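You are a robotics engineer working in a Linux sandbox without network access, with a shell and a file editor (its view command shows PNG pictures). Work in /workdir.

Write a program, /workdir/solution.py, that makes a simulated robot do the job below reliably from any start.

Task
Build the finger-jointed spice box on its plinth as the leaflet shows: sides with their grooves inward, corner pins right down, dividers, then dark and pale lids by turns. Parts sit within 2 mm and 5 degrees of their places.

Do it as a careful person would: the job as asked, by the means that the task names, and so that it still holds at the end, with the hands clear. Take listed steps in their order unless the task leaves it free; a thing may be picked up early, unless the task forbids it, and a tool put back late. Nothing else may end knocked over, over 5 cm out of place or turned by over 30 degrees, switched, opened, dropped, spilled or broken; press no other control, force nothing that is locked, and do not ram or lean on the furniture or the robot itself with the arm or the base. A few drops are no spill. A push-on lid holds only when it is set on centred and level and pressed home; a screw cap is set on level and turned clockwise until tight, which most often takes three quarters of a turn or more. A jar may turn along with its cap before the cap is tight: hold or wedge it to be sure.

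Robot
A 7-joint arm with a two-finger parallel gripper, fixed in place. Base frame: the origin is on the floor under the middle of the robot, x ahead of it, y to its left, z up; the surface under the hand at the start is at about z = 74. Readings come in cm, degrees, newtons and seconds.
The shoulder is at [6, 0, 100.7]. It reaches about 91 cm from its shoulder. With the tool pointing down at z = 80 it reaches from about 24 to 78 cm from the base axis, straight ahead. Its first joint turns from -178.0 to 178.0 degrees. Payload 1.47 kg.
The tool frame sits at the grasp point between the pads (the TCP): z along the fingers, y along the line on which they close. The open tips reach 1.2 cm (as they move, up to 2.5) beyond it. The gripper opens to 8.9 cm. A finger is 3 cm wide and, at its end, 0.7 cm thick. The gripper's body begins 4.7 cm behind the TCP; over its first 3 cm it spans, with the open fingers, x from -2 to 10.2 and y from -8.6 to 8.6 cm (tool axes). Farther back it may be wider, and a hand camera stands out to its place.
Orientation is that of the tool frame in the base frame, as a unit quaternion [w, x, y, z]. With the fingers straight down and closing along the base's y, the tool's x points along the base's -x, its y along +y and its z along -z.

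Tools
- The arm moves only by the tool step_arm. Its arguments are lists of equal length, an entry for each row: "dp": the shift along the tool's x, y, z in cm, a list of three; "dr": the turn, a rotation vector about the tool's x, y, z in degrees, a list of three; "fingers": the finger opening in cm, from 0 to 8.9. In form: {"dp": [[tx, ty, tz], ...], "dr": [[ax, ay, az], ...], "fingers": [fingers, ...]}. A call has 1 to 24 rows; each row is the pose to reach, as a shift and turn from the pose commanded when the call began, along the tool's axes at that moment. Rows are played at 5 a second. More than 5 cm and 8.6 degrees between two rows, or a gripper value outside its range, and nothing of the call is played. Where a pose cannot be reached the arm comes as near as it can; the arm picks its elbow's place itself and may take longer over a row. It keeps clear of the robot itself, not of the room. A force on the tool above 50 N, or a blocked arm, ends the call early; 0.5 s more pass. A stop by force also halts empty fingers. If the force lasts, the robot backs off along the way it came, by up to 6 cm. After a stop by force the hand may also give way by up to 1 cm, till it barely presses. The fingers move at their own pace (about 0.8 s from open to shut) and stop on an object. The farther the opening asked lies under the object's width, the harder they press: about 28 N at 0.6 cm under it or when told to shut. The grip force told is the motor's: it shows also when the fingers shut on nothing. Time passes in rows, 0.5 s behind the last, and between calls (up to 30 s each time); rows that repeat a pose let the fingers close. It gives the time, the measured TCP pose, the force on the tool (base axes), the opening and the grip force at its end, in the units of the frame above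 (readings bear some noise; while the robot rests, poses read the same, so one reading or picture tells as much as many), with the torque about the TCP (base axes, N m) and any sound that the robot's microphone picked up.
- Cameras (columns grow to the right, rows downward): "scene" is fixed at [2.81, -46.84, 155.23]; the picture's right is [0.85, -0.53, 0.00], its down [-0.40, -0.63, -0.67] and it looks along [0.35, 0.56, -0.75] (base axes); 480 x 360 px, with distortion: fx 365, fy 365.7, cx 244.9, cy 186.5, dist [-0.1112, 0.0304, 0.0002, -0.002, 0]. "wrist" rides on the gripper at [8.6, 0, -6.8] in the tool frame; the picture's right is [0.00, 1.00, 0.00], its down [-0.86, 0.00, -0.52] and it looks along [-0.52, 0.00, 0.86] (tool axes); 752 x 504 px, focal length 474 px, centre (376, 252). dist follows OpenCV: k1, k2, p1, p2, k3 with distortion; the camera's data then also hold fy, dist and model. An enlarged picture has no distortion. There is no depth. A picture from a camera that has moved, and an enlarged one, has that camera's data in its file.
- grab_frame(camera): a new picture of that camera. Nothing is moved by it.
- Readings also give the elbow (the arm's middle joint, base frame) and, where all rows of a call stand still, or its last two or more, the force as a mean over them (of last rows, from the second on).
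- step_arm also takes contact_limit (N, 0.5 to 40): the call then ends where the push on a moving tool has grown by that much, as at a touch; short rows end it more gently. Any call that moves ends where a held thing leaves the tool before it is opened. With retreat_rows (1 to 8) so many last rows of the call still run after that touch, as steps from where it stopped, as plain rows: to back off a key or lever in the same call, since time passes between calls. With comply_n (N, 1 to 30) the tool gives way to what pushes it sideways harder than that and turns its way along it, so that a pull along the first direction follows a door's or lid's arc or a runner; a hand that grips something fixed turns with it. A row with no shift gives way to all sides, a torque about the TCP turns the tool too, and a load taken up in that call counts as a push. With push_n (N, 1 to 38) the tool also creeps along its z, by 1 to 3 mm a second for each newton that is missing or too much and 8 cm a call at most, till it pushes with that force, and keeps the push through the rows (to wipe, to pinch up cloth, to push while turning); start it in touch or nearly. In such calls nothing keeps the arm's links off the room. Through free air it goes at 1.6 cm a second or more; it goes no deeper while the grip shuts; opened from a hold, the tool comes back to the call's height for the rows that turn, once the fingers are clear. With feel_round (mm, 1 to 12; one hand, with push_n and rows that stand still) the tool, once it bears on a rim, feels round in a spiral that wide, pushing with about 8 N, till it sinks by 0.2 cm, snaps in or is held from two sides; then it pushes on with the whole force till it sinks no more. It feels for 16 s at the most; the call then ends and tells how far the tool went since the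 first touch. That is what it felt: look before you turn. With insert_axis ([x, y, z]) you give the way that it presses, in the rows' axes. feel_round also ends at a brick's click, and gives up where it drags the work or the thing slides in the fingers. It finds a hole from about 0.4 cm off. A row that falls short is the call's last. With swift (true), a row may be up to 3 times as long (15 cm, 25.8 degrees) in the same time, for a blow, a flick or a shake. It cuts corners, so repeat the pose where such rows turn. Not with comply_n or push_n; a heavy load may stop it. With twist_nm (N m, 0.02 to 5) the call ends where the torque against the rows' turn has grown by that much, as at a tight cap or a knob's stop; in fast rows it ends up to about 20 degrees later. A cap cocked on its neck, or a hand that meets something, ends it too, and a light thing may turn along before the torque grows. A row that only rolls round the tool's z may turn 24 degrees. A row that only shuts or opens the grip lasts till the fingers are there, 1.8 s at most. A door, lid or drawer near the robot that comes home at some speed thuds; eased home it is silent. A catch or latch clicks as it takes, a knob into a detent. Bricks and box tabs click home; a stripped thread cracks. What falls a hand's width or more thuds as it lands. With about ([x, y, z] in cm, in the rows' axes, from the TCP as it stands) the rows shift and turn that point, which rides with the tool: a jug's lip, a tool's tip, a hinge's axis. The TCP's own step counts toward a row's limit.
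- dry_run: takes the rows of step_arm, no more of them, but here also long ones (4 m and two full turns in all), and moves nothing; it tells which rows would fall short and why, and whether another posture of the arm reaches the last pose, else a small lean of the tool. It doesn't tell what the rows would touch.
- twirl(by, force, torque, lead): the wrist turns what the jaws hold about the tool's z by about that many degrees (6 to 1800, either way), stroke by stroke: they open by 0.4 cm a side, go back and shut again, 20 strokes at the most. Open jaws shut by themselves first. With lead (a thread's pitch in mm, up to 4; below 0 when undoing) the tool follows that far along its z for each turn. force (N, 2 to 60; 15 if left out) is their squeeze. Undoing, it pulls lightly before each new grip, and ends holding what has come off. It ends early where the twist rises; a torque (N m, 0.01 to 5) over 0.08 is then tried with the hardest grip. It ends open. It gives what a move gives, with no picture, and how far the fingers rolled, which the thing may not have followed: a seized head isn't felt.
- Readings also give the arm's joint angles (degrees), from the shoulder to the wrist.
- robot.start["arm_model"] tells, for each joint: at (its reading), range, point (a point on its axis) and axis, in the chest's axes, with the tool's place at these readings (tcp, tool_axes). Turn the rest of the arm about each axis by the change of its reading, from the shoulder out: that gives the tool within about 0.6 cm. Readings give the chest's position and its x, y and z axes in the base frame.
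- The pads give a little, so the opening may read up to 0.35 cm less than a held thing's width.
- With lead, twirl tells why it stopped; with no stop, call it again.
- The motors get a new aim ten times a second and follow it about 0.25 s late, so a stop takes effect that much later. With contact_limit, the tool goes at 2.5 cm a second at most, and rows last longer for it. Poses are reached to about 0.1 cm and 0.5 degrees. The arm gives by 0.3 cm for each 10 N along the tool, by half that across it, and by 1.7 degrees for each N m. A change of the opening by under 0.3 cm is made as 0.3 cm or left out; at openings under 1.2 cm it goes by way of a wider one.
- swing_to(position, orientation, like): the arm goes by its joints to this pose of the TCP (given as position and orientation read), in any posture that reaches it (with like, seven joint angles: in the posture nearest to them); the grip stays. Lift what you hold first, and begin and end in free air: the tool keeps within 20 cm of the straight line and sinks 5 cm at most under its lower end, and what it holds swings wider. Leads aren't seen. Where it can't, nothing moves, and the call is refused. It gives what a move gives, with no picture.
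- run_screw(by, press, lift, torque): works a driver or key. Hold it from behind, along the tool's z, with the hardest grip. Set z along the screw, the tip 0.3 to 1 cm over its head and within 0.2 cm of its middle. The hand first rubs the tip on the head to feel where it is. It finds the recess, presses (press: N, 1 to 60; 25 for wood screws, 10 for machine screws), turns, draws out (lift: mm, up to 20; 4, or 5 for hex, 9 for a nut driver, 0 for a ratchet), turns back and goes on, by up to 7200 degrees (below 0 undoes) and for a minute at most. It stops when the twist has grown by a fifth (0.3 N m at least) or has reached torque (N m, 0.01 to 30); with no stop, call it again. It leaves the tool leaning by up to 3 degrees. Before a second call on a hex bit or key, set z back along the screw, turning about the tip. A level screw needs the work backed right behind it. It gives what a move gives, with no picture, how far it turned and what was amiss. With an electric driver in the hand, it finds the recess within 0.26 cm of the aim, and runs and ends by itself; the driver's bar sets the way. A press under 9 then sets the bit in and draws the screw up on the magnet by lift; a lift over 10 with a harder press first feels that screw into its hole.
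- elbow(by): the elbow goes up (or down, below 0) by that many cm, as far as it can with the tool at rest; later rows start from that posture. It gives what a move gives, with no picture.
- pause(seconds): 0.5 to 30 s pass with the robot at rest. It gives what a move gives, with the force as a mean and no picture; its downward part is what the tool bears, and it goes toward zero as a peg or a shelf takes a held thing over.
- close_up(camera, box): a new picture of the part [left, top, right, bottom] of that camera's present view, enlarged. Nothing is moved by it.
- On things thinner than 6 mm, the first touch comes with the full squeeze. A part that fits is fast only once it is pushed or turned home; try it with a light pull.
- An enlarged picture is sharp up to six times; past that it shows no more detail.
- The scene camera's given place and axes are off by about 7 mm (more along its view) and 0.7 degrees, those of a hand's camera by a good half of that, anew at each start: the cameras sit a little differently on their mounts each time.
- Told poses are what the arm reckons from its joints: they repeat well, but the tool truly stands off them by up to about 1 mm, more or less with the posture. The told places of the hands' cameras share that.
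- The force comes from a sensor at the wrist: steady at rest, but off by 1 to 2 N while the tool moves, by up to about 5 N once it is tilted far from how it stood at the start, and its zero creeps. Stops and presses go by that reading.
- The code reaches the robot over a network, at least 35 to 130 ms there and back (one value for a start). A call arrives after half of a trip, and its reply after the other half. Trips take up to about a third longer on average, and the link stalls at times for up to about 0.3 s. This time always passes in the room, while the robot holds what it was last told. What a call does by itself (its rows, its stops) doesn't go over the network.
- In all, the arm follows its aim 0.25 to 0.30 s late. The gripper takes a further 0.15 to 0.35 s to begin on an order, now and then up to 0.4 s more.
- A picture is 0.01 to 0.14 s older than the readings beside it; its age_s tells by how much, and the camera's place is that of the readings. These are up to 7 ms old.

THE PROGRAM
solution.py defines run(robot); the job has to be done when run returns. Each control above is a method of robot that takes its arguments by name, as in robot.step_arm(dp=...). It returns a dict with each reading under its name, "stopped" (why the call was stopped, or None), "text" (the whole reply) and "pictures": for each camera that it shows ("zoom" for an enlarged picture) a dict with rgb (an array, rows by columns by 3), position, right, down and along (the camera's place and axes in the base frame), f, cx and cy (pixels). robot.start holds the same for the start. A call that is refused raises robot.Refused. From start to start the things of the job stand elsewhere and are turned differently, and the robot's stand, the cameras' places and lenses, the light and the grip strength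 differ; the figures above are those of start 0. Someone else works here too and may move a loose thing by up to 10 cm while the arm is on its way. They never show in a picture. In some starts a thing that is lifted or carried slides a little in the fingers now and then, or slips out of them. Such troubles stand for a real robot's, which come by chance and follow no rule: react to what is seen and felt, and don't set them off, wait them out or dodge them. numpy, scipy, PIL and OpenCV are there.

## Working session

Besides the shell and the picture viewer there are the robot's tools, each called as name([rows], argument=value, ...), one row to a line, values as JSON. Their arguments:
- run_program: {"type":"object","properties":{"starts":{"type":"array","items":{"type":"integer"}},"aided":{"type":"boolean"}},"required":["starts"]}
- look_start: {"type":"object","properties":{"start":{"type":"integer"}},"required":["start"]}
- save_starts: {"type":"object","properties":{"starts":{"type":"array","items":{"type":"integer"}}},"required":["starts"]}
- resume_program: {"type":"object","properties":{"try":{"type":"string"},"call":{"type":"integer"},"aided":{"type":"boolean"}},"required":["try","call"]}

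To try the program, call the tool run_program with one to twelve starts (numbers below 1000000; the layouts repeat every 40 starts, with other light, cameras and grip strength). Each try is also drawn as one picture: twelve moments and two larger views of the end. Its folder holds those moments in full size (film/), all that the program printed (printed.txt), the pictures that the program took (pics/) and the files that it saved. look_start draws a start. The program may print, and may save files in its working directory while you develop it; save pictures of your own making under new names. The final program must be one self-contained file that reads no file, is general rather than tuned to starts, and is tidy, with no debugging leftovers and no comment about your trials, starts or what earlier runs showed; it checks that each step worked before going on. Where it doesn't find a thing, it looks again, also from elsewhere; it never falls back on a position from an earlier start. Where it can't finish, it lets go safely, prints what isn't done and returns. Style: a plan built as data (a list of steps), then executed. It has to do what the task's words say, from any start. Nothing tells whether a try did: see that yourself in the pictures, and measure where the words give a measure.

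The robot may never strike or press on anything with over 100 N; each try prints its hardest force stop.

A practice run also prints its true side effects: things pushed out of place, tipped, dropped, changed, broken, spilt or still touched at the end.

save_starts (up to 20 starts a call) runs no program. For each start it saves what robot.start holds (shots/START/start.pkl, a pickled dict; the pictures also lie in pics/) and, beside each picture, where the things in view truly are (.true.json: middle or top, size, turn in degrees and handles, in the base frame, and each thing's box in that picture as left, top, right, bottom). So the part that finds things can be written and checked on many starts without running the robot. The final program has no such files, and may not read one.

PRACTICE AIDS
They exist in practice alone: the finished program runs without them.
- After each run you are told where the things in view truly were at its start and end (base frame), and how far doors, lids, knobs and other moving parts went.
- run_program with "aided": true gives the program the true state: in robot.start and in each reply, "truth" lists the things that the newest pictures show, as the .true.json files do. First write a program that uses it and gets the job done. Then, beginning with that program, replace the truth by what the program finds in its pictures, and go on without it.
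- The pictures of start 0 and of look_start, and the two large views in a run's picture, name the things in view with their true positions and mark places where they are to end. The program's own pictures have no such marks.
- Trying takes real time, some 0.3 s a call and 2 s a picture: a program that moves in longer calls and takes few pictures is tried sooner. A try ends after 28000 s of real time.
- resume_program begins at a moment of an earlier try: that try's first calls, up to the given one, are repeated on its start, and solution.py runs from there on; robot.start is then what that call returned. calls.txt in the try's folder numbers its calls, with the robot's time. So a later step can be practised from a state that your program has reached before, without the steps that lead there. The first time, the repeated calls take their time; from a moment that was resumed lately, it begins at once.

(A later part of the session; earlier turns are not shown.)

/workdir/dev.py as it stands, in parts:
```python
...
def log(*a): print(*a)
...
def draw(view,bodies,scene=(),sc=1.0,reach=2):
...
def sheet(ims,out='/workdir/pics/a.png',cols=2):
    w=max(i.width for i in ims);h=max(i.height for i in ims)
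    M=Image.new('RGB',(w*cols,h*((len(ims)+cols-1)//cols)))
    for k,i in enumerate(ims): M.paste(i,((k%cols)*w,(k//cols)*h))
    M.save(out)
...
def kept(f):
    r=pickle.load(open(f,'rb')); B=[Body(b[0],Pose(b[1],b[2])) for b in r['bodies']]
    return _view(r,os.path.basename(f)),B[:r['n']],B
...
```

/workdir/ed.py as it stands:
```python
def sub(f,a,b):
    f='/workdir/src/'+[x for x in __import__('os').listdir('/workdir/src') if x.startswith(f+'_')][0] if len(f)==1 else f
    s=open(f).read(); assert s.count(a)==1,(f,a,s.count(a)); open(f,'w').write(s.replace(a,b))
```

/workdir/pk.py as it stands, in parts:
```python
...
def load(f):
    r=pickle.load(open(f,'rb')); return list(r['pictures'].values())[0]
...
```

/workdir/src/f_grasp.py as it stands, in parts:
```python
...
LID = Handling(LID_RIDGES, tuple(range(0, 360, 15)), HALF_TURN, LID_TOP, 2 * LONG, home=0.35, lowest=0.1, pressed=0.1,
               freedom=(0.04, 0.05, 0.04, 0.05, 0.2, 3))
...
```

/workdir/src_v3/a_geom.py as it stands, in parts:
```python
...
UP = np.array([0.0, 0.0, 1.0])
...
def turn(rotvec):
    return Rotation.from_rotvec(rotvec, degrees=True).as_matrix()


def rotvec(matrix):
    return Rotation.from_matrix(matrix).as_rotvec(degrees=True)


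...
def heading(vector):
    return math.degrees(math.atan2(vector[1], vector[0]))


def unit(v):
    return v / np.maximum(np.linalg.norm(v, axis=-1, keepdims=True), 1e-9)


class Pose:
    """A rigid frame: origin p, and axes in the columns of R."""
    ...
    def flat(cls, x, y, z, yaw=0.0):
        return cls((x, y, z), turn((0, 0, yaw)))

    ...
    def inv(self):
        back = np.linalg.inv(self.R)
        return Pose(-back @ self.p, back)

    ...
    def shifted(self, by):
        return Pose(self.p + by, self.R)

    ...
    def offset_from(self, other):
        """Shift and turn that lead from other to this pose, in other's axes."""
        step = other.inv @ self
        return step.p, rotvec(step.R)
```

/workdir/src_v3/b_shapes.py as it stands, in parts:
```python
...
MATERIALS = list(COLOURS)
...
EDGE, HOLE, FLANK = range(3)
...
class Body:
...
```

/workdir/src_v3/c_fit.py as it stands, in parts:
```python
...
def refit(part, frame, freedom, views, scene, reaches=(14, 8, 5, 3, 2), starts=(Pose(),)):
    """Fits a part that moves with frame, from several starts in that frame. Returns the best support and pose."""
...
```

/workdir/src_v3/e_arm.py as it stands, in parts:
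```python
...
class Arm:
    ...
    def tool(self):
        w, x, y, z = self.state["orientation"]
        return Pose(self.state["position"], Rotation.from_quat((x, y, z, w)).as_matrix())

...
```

View /workdir/pics/a.png

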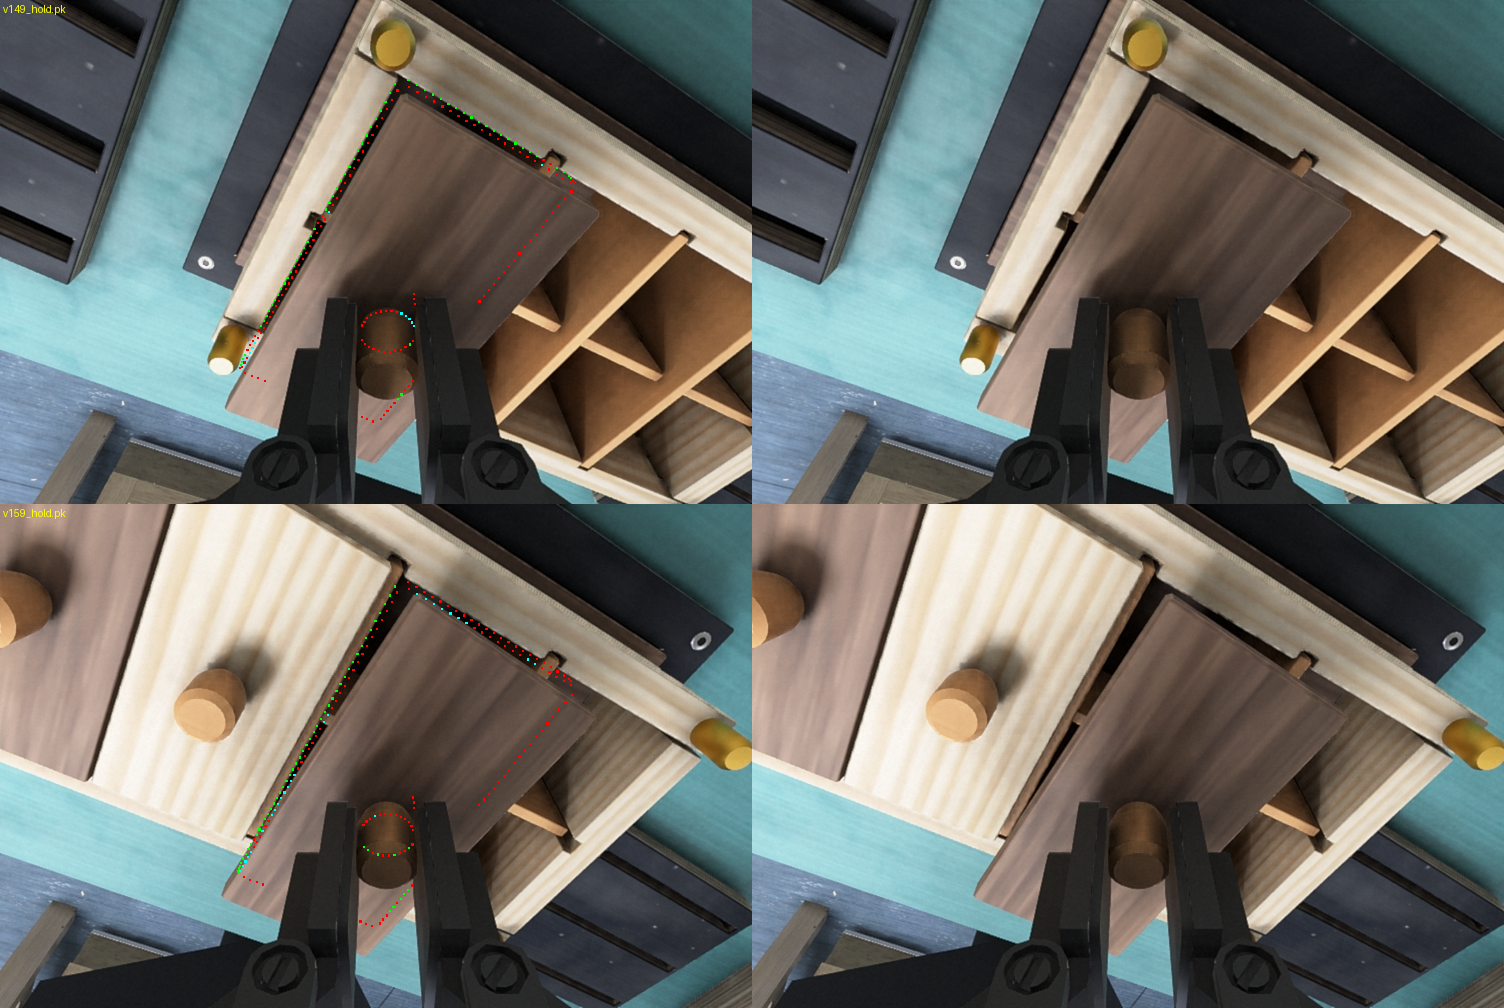

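```bash
cd /workdir && export OMP_NUM_THREADS=1 && python3 - <<'EOF'
import glob,re,numpy as np
rows=[]
for f in sorted(glob.glob('runs/0[23]*/log.txt')):
    step=None; last=None
    for l in open(f):
        if l.startswith('=='): step=l[3:].rsplit(' ',1)[0]
        m=re.match(r'  lowered .*?\) (\S+) \[(.*?)\]',l)
        if m: last=float(m[2].split()[2])
        m=re.match(r'  pressed (\S+) (\S+) (\S+) (\S+) \[(.*?)\]',l)
        if m and step:
            k='lid' if 'lid' in step else 'pin' if 'pin' in step else 'long' if 'long' in step else 'cross'
            rows.append((f[5:-8],k,float(m[1]),m[2],float(m[3]),float(m[4]),float(m[5].split()[2])-(last or 0)))
for k in ('lid','pin','long','cross'):
  for lim in (2.5,6,14):
    for t in ('True','False'):
        R=[r for r in rows if r[1]==k and r[2]==lim and r[3]==t]
        if not R: continue
        a=np.array([r[4:] for r in R]); print(k,lim,t,len(R),'aim',np.percentile(a[:,0],[0,5,50,95,100]).round(2),'tool',np.percentile(a[:,1],[0,5,50,95,100]).round(2),'dF',np.percentile(a[:,2],[0,5,50,95,100]).round(1))
print([r for r in rows if r[2]>3])
EOF
cat > p2.py <<'EOF'
from ed import sub
sub('c','''    contrast: np.ndarray    # the change of colour to expect along the normal
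''','''    contrast: np.ndarray    # the change of colour to expect along the normal
    either: np.ndarray      # whether that change may also be the other way round
''')
sub('c','''        mid = slope[:, 1:-1]
''','''        slope[self.either] = np.abs(slope[self.either])
        mid = slope[:, 1:-1]
''')
sub('c','''    weight = np.where(kind == HOLE''','''    either = (material == WALNUT) & np.isin(backdrop, WARM) & (behind > depth + 1.2)    # its shadow is darker than it is
    weight = np.where(kind == HOLE''')
sub('c','unit(contrast[use]), weight[use]','unit(contrast[use]), either[use], weight[use]')
sub('b','''DARK = MATERIALS.index("dark")
''','''DARK, WALNUT = MATERIALS.index("dark"), MATERIALS.index("walnut")
WARM = [MATERIALS.index(material) for material in ("walnut", "pine", "beech", "brass")]
''')
sub('d','''WARM = [MATERIALS.index(material) for material in ("walnut", "pine", "beech", "brass")]
''','')
EOF
python3 p2.py
cat > t49.py <<'EOF'
from dev import *
import sys
fs=[]
for f in sorted(glob.glob('runs/03[0-4]*/v*_hold.pk')+glob.glob('runs/02[4-9]*/v*_hold.pk')):
    r=pickle.load(open(f,'rb'))
    if r['bodies'][0][0]==sys.argv[1]+' lid': fs.append(f)
print(len(fs))
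def measure(part,view,scene):
    fr=LID.freedom; pads = Pose.flat(*view.tool((0, 0, 1.5)), heading(view.tool.R[:, 1]) - 90)
    firm = refit(part, pads, fr, [view], scene, (6, 3, 2)); slid = refit(part, pads, fr, [view], scene, (4, 2), LID.slips)
    p=Body(part.kind,(slid if slid[0] > firm[0] + 0.15 else firm)[1])
    return firm[0],slid[0],refit(p, pads, fr, [view], scene, (5, 3, 2))[1]
for f in fs[-36:]:
    v,bs,B=kept(f); part=bs[0]; scene=[b for b in B if b is not part]
    if f.endswith(('104/v149_hold.pk','104/v159_hold.pk')) and '034' in f: part.pose=part.pose.shifted(UP*(1.6 if '149' in f else 1.52))
    a,b,p=measure(part,v,scene); s=f'{f[5:]} {a:.2f} {b:.2f} {p.offset_from(part.pose)[0].round(2)} {p.offset_from(part.pose)[1][2]:.2f}'
    for d in (.3,.7):
        a,b,q=measure(Body(part.kind,p.shifted(d*UP)),v,scene); s+=f' | {a:.2f} {b:.2f} {q.offset_from(p)[0].round(2)}'
    print(s,flush=True)
EOF
(timeout 560 python3 t49.py dark > o0.txt 2>&1 & timeout 560 python3 t49.py pale > o1.txt 2>&1; wait); cat o0.txt o1.txt
```

```text
lid 2.5 True 13 aim [-0.04 -0.04 -0.    0.12  0.25] tool [-0.03 -0.03  0.01  0.13  0.26] dF [-0.4 -0.3  0.1  0.4  0.7]
lid 2.5 False 23 aim [0.1 0.1 0.1 0.1 0.1] tool [0.02 0.05 0.11 0.14 0.15] dF [0.  0.1 0.3 0.8 0.8]
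lid 6 False 1 aim [0.1 0.1 0.1 0.1 0.1] tool [0.26 0.26 0.26 0.26 0.26] dF [2.6 2.6 2.6 2.6 2.6]
pin 2.5 True 86 aim [-0.15 -0.07 -0.02  0.04  0.26] tool [-0.13 -0.06 -0.    0.05  0.28] dF [-9.8  0.   0.6  1.   1.7]
pin 2.5 False 1 aim [-0.8 -0.8 -0.8 -0.8 -0.8] tool [-0.76 -0.76 -0.76 -0.76 -0.76] dF [-9.8 -9.8 -9.8 -9.8 -9.8]
pin 6 False 1 aim [-0.8 -0.8 -0.8 -0.8 -0.8] tool [-0.84 -0.84 -0.84 -0.84 -0.84] dF [-2.4 -2.4 -2.4 -2.4 -2.4]
long 2.5 True 18 aim [-0.12 -0.08 -0.02  0.04  0.04] tool [-0.1  -0.07  0.    0.05  0.05] dF [-0.6 -0.4  0.1  1.2  1.4]
cross 2.5 True 37 aim [-0.15 -0.1  -0.01  0.04  0.06] tool [-0.13 -0.08  0.    0.06  0.06] dF [0.  0.3 0.7 1.  1.3]
[('023_start55', 'pin', 6.0, 'False', -0.8, -0.835, -2.4), ('034_start104', 'lid', 6.0, 'False', 0.1, 0.262, 2.6)]
18
024_start57/v101_hold.pk 0.57 0.36 [-0.   -0.02  0.07] -1.02 | 0.41 0.61 [-0.05  0.02  0.04] | 0.40 0.61 [-0.05  0.02  0.04]
024_start57/v111_hold.pk 0.73 0.62 [ 0.01 -0.    0.  ] 0.08 | 0.60 0.74 [0.   0.03 0.33] | 0.38 0.74 [ 0. -0.  0.]
024_start58/v087_hold.pk 0.64 0.57 [-0.    0.02  0.07] -0.19 | 0.41 0.68 [0.01 0.01 0.02] | 0.39 0.68 [0.01 0.01 0.02]
024_start58/v097_hold.pk 0.71 0.56 [0.04 0.03 0.07] -0.27 | 0.52 0.77 [0.01 0.01 0.04] | 0.47 0.77 [0.01 0.01 0.04]
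024_start59/v077_hold.pk 0.69 0.53 [0.02 0.02 0.07] -0.27 | 0.42 0.73 [0.01 0.01 0.02] | 0.46 0.73 [0.01 0.01 0.02]
024_start59/v087_hold.pk 0.72 0.56 [0.05 0.01 0.02] -0.02 | 0.55 0.77 [0.01 0.01 0.03] | 0.36 0.77 [0.01 0.01 0.03]
025_start60/v095_hold.pk 0.81 0.69 [-0.   -0.01  0.04] -0.21 | 0.63 0.81 [-0.   -0.01  0.01] | 0.58 0.81 [-0.   -0.01  0.01]
025_start60/v108_hold.pk 0.81 0.75 [ 0. -0. -0.] -0.05 | 0.63 0.82 [ 0.    0.01 -0.01] | 0.61 0.83 [ 0.    0.01 -0.01]
030_start110/v082_hold.pk 0.67 0.54 [0.05 0.07 0.06] 0.17 | 0.50 0.68 [0.   0.01 0.01] | 0.38 0.68 [0.   0.01 0.01]
030_start110/v092_hold.pk 0.74 0.62 [0.03 0.02 0.04] -0.12 | 0.58 0.75 [0.01 0.01 0.01] | 0.41 0.75 [0.01 0.01 0.01]
030_start136/v138_hold.pk 0.59 0.53 [0.05 0.01 0.02] -0.01 | 0.44 0.61 [0.01 0.01 0.05] | 0.39 0.61 [0.01 0.01 0.05]
030_start136/v153_hold.pk 0.74 0.58 [0.01 0.06 0.02] 0.56 | 0.59 0.73 [0.02 0.03 0.23] | 0.56 0.73 [-0.   -0.   -0.02]
034_start101/v121_hold.pk 0.64 0.53 [-0.    0.02  0.05] -0.11 | 0.48 0.65 [0.   0.   0.01] | 0.22 0.65 [0.   0.   0.01]
034_start101/v136_hold.pk 0.66 0.57 [0.05 0.01 0.04] -0.05 | 0.56 0.70 [0.05 0.05 0.29] | 0.53 0.70 [0.01 0.01 0.03]
034_start104/v149_hold.pk 0.68 0.55 [-0.03  0.01  0.04] -0.31 | 0.43 0.66 [0. 0. 0.] | 0.42 0.66 [0. 0. 0.]
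034_start104/v159_hold.pk 0.38 0.59 [ 0.08  0.02 -1.4 ] -0.02 | 0.55 0.62 [0.04 0.04 0.31] | 0.47 0.62 [ 0.1  -0.01  0.72]
034_start63/v157_hold.pk 0.66 0.56 [0.04 0.06 0.07] 0.07 | 0.45 0.65 [0.01 0.01 0.02] | 0.38 0.65 [0.01 0.01 0.03]
034_start63/v167_hold.pk 0.78 0.34 [-0.   -0.01  0.  ] 0.07 | 0.48 0.80 [0. 0. 0.] | 0.40 0.80 [0. 0. 0.]
18
024_start57/v106_hold.pk 0.71 0.43 [0. 0. 0.] 0.03 | 0.40 0.71 [0. 0. 0.] | 0.38 0.71 [0. 0. 0.]
024_start57/v116_hold.pk 0.83 0.47 [ 0. -0. -0.] 0.00 | 0.43 0.83 [ 0. -0. -0.] | 0.48 0.83 [ 0. -0. -0.]
024_start58/v092_hold.pk 0.53 0.46 [0. 0. 0.] -0.00 | 0.34 0.53 [-0.   -0.   -0.01] | 0.25 0.53 [-0.   -0.   -0.01]
024_start58/v102_hold.pk 0.79 0.47 [ 0. -0.  0.] -0.02 | 0.48 0.81 [-0.   -0.   -0.01] | 0.42 0.81 [-0.   -0.   -0.01]
024_start59/v082_hold.pk 0.71 0.50 [-0. -0.  0.] 0.00 | 0.45 0.72 [0. 0. 0.] | 0.39 0.72 [0. 0. 0.]
024_start59/v092_hold.pk 0.85 0.73 [ 0.  0. -0.] -0.00 | 0.84 0.91 [-0.02 -0.01  0.03] | 0.51 0.91 [-0. -0.  0.]
025_start60/v100_hold.pk 0.74 0.48 [0. 0. 0.] 0.01 | 0.44 0.73 [ 0.  0. -0.] | 0.36 0.73 [ 0.  0. -0.]
025_start60/v118_hold.pk 0.70 0.49 [-0.   -0.    0.02] -0.03 | 0.54 0.73 [-0.   -0.    0.02] | 0.55 0.73 [-0.01 -0.01  0.06]
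030_start110/v087_hold.pk 0.69 0.44 [0. 0. 0.] 0.01 | 0.33 0.70 [0. 0. 0.] | 0.26 0.70 [0. 0. 0.]
030_start110/v097_hold.pk 0.86 0.50 [0. 0. 0.] 0.02 | 0.52 0.86 [0. 0. 0.] | 0.29 0.86 [0. 0. 0.]
030_start136/v143_hold.pk 0.69 0.44 [0. 0. 0.] 0.00 | 0.40 0.69 [-0. -0.  0.] | 0.31 0.69 [-0. -0.  0.]
030_start136/v163_hold.pk 0.78 0.64 [-0.  0.  0.] -0.00 | 0.47 0.78 [ 0.  0. -0.] | 0.40 0.78 [ 0.  0. -0.]
034_start101/v131_hold.pk 0.66 0.44 [ 0. -0.  0.] 0.04 | 0.43 0.66 [ 0. -0. -0.] | 0.35 0.66 [ 0. -0. -0.]
034_start101/v146_hold.pk 0.82 0.46 [-0.  0.  0.] 0.01 | 0.37 0.82 [-0.  0.  0.] | 0.21 0.82 [-0. -0.  0.]
034_start104/v154_hold.pk 0.67 0.43 [ 0.   -0.   -0.01] 0.01 | 0.44 0.69 [ 0. -0. -0.] | 0.36 0.69 [ 0. -0. -0.]
034_start104/v164_hold.pk 0.80 0.50 [ 0. -0. -0.] -0.01 | 0.46 0.81 [ 0.  0. -0.] | 0.66 0.81 [ 0.  0. -0.]
034_start63/v162_hold.pk 0.71 0.43 [ 0. -0. -0.] 0.01 | 0.41 0.71 [0. 0. 0.] | 0.35 0.71 [0. 0. 0.]
034_start63/v177_hold.pk 0.83 0.50 [ 0. -0. -0.] -0.01 | 0.46 0.83 [0. 0. 0.] | 0.52 0.83 [0. 0. 0.]
```

```bash
cd /workdir && export OMP_NUM_THREADS=1 && cat > t48.py <<'EOF'
from dev import *
ims=[]
for f,off in [('runs/034_start104/v159_hold.pk',Pose((0.04,0.06,-1.52),turn((0,0,.14)))),('runs/024_start57/v101_hold.pk',Pose())]:
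    v,bs,B=kept(f); part=bs[0]; scene=[b for b in B if b is not part]; part.pose=part.pose@off.inv
    ims.append(draw(v,[part],B,sc=2.0).crop((300,60,1300,1008)))
    pads = Pose.flat(*v.tool((0, 0, 1.5)), heading(v.tool.R[:, 1]) - 90)
    s,p=refit(part,pads,LID.freedom,[v],scene,(6,3,2)); print(s,p.offset_from(part.pose)); part.pose=p
    ims.append(draw(v,[part],B,sc=2.0).crop((300,60,1300,1008)))
sheet(ims)
EOF
python3 t48.py
```

```text
0.3131901311249138 (array([ 0.019,  0.053, -0.029]), array([ 0.004, -0.003, -0.268]))
0.5726576713159491 (array([-0.007, -0.024,  0.036]), array([-0.035,  0.051, -0.831]))
```

View /workdir/pics/a.png

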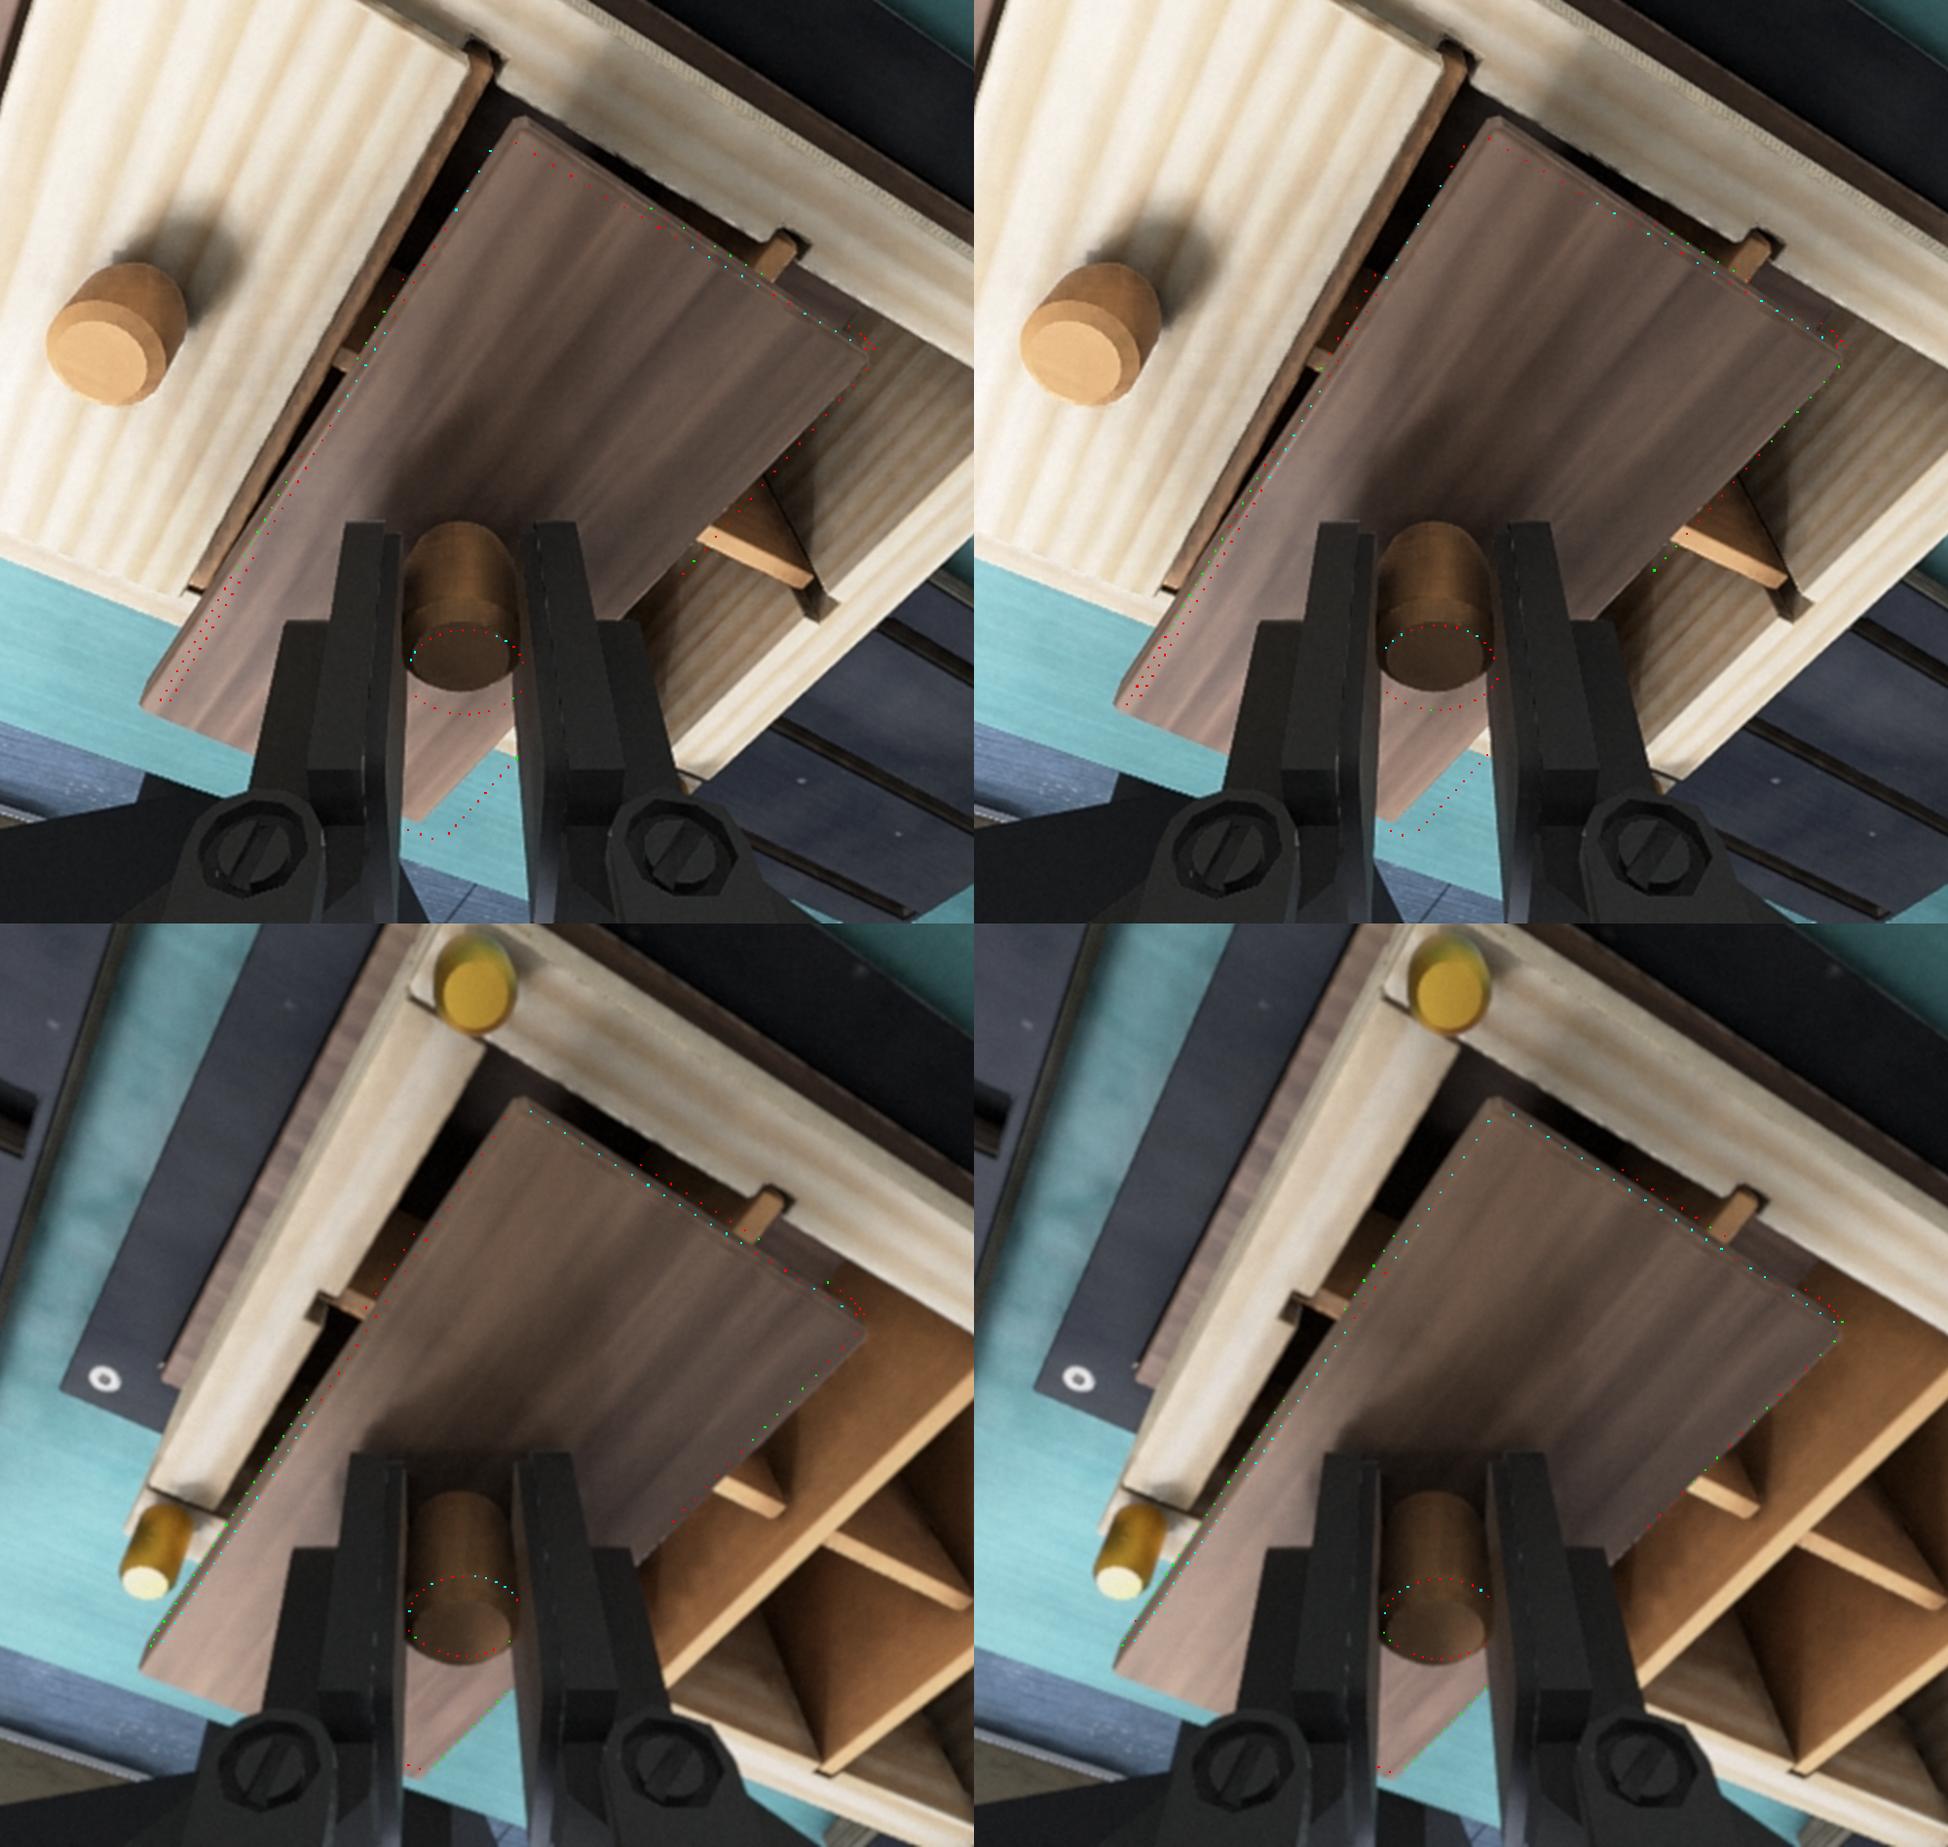

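```bash
cd /workdir && export OMP_NUM_THREADS=1 && cat > t48.py <<'EOF'
from dev import *
ims=[]
for f,off in [('runs/034_start104/v159_hold.pk',Pose((0.04,0.06,-1.52),turn((0,0,.14)))),('runs/034_start104/v149_hold.pk',Pose((0.03,0.03,-1.6),turn((0,0,.27))))]:
    v,bs,B=kept(f); part=bs[0]; scene=[b for b in B if b is not part]; part.pose=part.pose@off.inv
    pads = Pose.flat(*v.tool((0, 0, 1.5)), heading(v.tool.R[:, 1]) - 90)
    print([ (round(s.p[2],1),round(refit(part,pads,LID.freedom,[v],scene,(4,2),[s])[0],2)) for s in LID.slips])
    best=[]
    for fr in ((.04,.05,.3,.05,.2,3),(.3,.05,.3,.05,.2,3),(.3,.05,.3,.05,4,3),(.3,.3,.3,3,3,3)):
        s,p=refit(part,pads,fr,[v],scene,(8,5,3,2),[Pose((x,0,z),turn((0,0,a))) for x in(-.2,0,.2) for z in(0,-.3,-.6) for a in (-3,0,3)]); d=pads.inv@p@part.pose.inv@pads; print(fr,round(s,2),d.p,rotvec(d.R)); best.append(p)
    ims+= [draw(v,[Body(part.kind,p)],scene,sc=2.0).crop((300,60,1300,1008)) for p in (best[0],best[2])]
    print([t for t in v.truth if 'lid' in t['name']], part.middle)
sheet(ims)
EOF
python3 t48.py
```

```text
[(np.float64(-0.2), np.float64(0.41)), (np.float64(-0.3), np.float64(0.33)), (np.float64(-0.4), np.float64(0.32)), (np.float64(-0.5), np.float64(0.34)), (np.float64(-0.6), np.float64(0.42)), (np.float64(-0.7), np.float64(0.4)), (np.float64(-0.8), np.float64(0.3)), (np.float64(-0.9), np.float64(0.32)), (np.float64(-1.0), np.float64(0.33)), (np.float64(-1.1), np.float64(0.29)), (np.float64(-1.2), np.float64(0.29)), (np.float64(-1.3), np.float64(0.31)), (np.float64(-1.4), np.float64(0.44)), (np.float64(-1.5), np.float64(0.42)), (np.float64(-1.6), np.float64(0.4))]
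(0.04, 0.05, 0.3, 0.05, 0.2, 3) 0.69 [ 0.066 -0.062 -0.416] [ 0.007  0.116 -2.902]
(0.3, 0.05, 0.3, 0.05, 0.2, 3) 0.74 [ 0.021 -0.045 -0.397] [ 0.001  0.101 -2.905]
(0.3, 0.05, 0.3, 0.05, 4, 3) 0.71 [ 0.019 -0.041 -0.381] [ 0.014  0.581 -2.706]
(0.3, 0.3, 0.3, 3, 3, 3) 0.75 [ 0.025 -0.041 -0.334] [-0.576  0.795 -2.783]
[{'name': 'walnut bay lid', 'centre': [27.7, 45.5, 86.0], 'size': [10.8, 5.4, 3.3], 'yaw': 42.0, 'tilt': 0, 'foot_top_z': [84.3, 87.7]}, {'name': 'pine bay lid', 'centre': [23.8, 49.5, 83.3], 'size': [10.8, 5.4, 3.3], 'yaw': 45.0, 'tilt': 0, 'foot_top_z': [81.6, 85.0]}, {'name': 'walnut bay lid', 'centre': [19.9, 53.3, 83.3], 'size': [10.8, 5.4, 3.3], 'yaw': -135.0, 'tilt': 0, 'foot_top_z': [81.6, 85.0]}, {'name': 'pine bay lid', 'centre': [69.7, 32.9, 75.6], 'size': [10.8, 5.4, 3.3], 'yaw': -137.0, 'tilt': 0, 'foot_top_z': [74.0, 77.3]}] [27.554 45.45  86.356]
[(np.float64(-0.2), np.float64(0.5)), (np.float64(-0.3), np.float64(0.49)), (np.float64(-0.4), np.float64(0.45)), (np.float64(-0.5), np.float64(0.46)), (np.float64(-0.6), np.float64(0.45)), (np.float64(-0.7), np.float64(0.4)), (np.float64(-0.8), np.float64(0.38)), (np.float64(-0.9), np.float64(0.2)), (np.float64(-1.0), np.float64(0.21)), (np.float64(-1.1), np.float64(0.26)), (np.float64(-1.2), np.float64(0.24)), (np.float64(-1.3), np.float64(0.45)), (np.float64(-1.4), np.float64(0.46)), (np.float64(-1.5), np.float64(0.47)), (np.float64(-1.6), np.float64(0.5))]
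(0.04, 0.05, 0.3, 0.05, 0.2, 3) 0.66 [ 0.054 -0.073  0.015] [ 0.003  0.119 -0.031]
(0.3, 0.05, 0.3, 0.05, 0.2, 3) 0.66 [-0.029 -0.038  0.041] [-0.     0.059 -0.055]
(0.3, 0.05, 0.3, 0.05, 4, 3) 0.7 [-0.036 -0.033 -0.074] [-0.    -1.159 -0.265]
(0.3, 0.3, 0.3, 3, 3, 3) 0.69 [-0.019 -0.025  0.133] [-1.106  0.936  0.052]
[{'name': 'walnut bay lid', 'centre': [54.5, 36.5, 75.6], 'size': [10.8, 5.4, 3.3], 'yaw': -54.0, 'tilt': 0, 'foot_top_z': [74.0, 77.3]}, {'name': 'pine bay lid', 'centre': [45.8, 33.9, 75.6], 'size': [10.8, 5.4, 3.3], 'yaw': -43.0, 'tilt': 0, 'foot_top_z': [74.0, 77.3]}, {'name': 'walnut bay lid', 'centre': [20.0, 53.4, 86.4], 'size': [10.8, 5.4, 3.3], 'yaw': -135.0, 'tilt': 0, 'foot_top_z': [84.7, 88.1]}, {'name': 'pine bay lid', 'centre': [69.7, 32.9, 75.6], 'size': [10.8, 5.4, 3.3], 'yaw': -137.0, 'tilt': 0, 'foot_top_z': [74.0, 77.3]}] [19.811 53.267 86.343]
```

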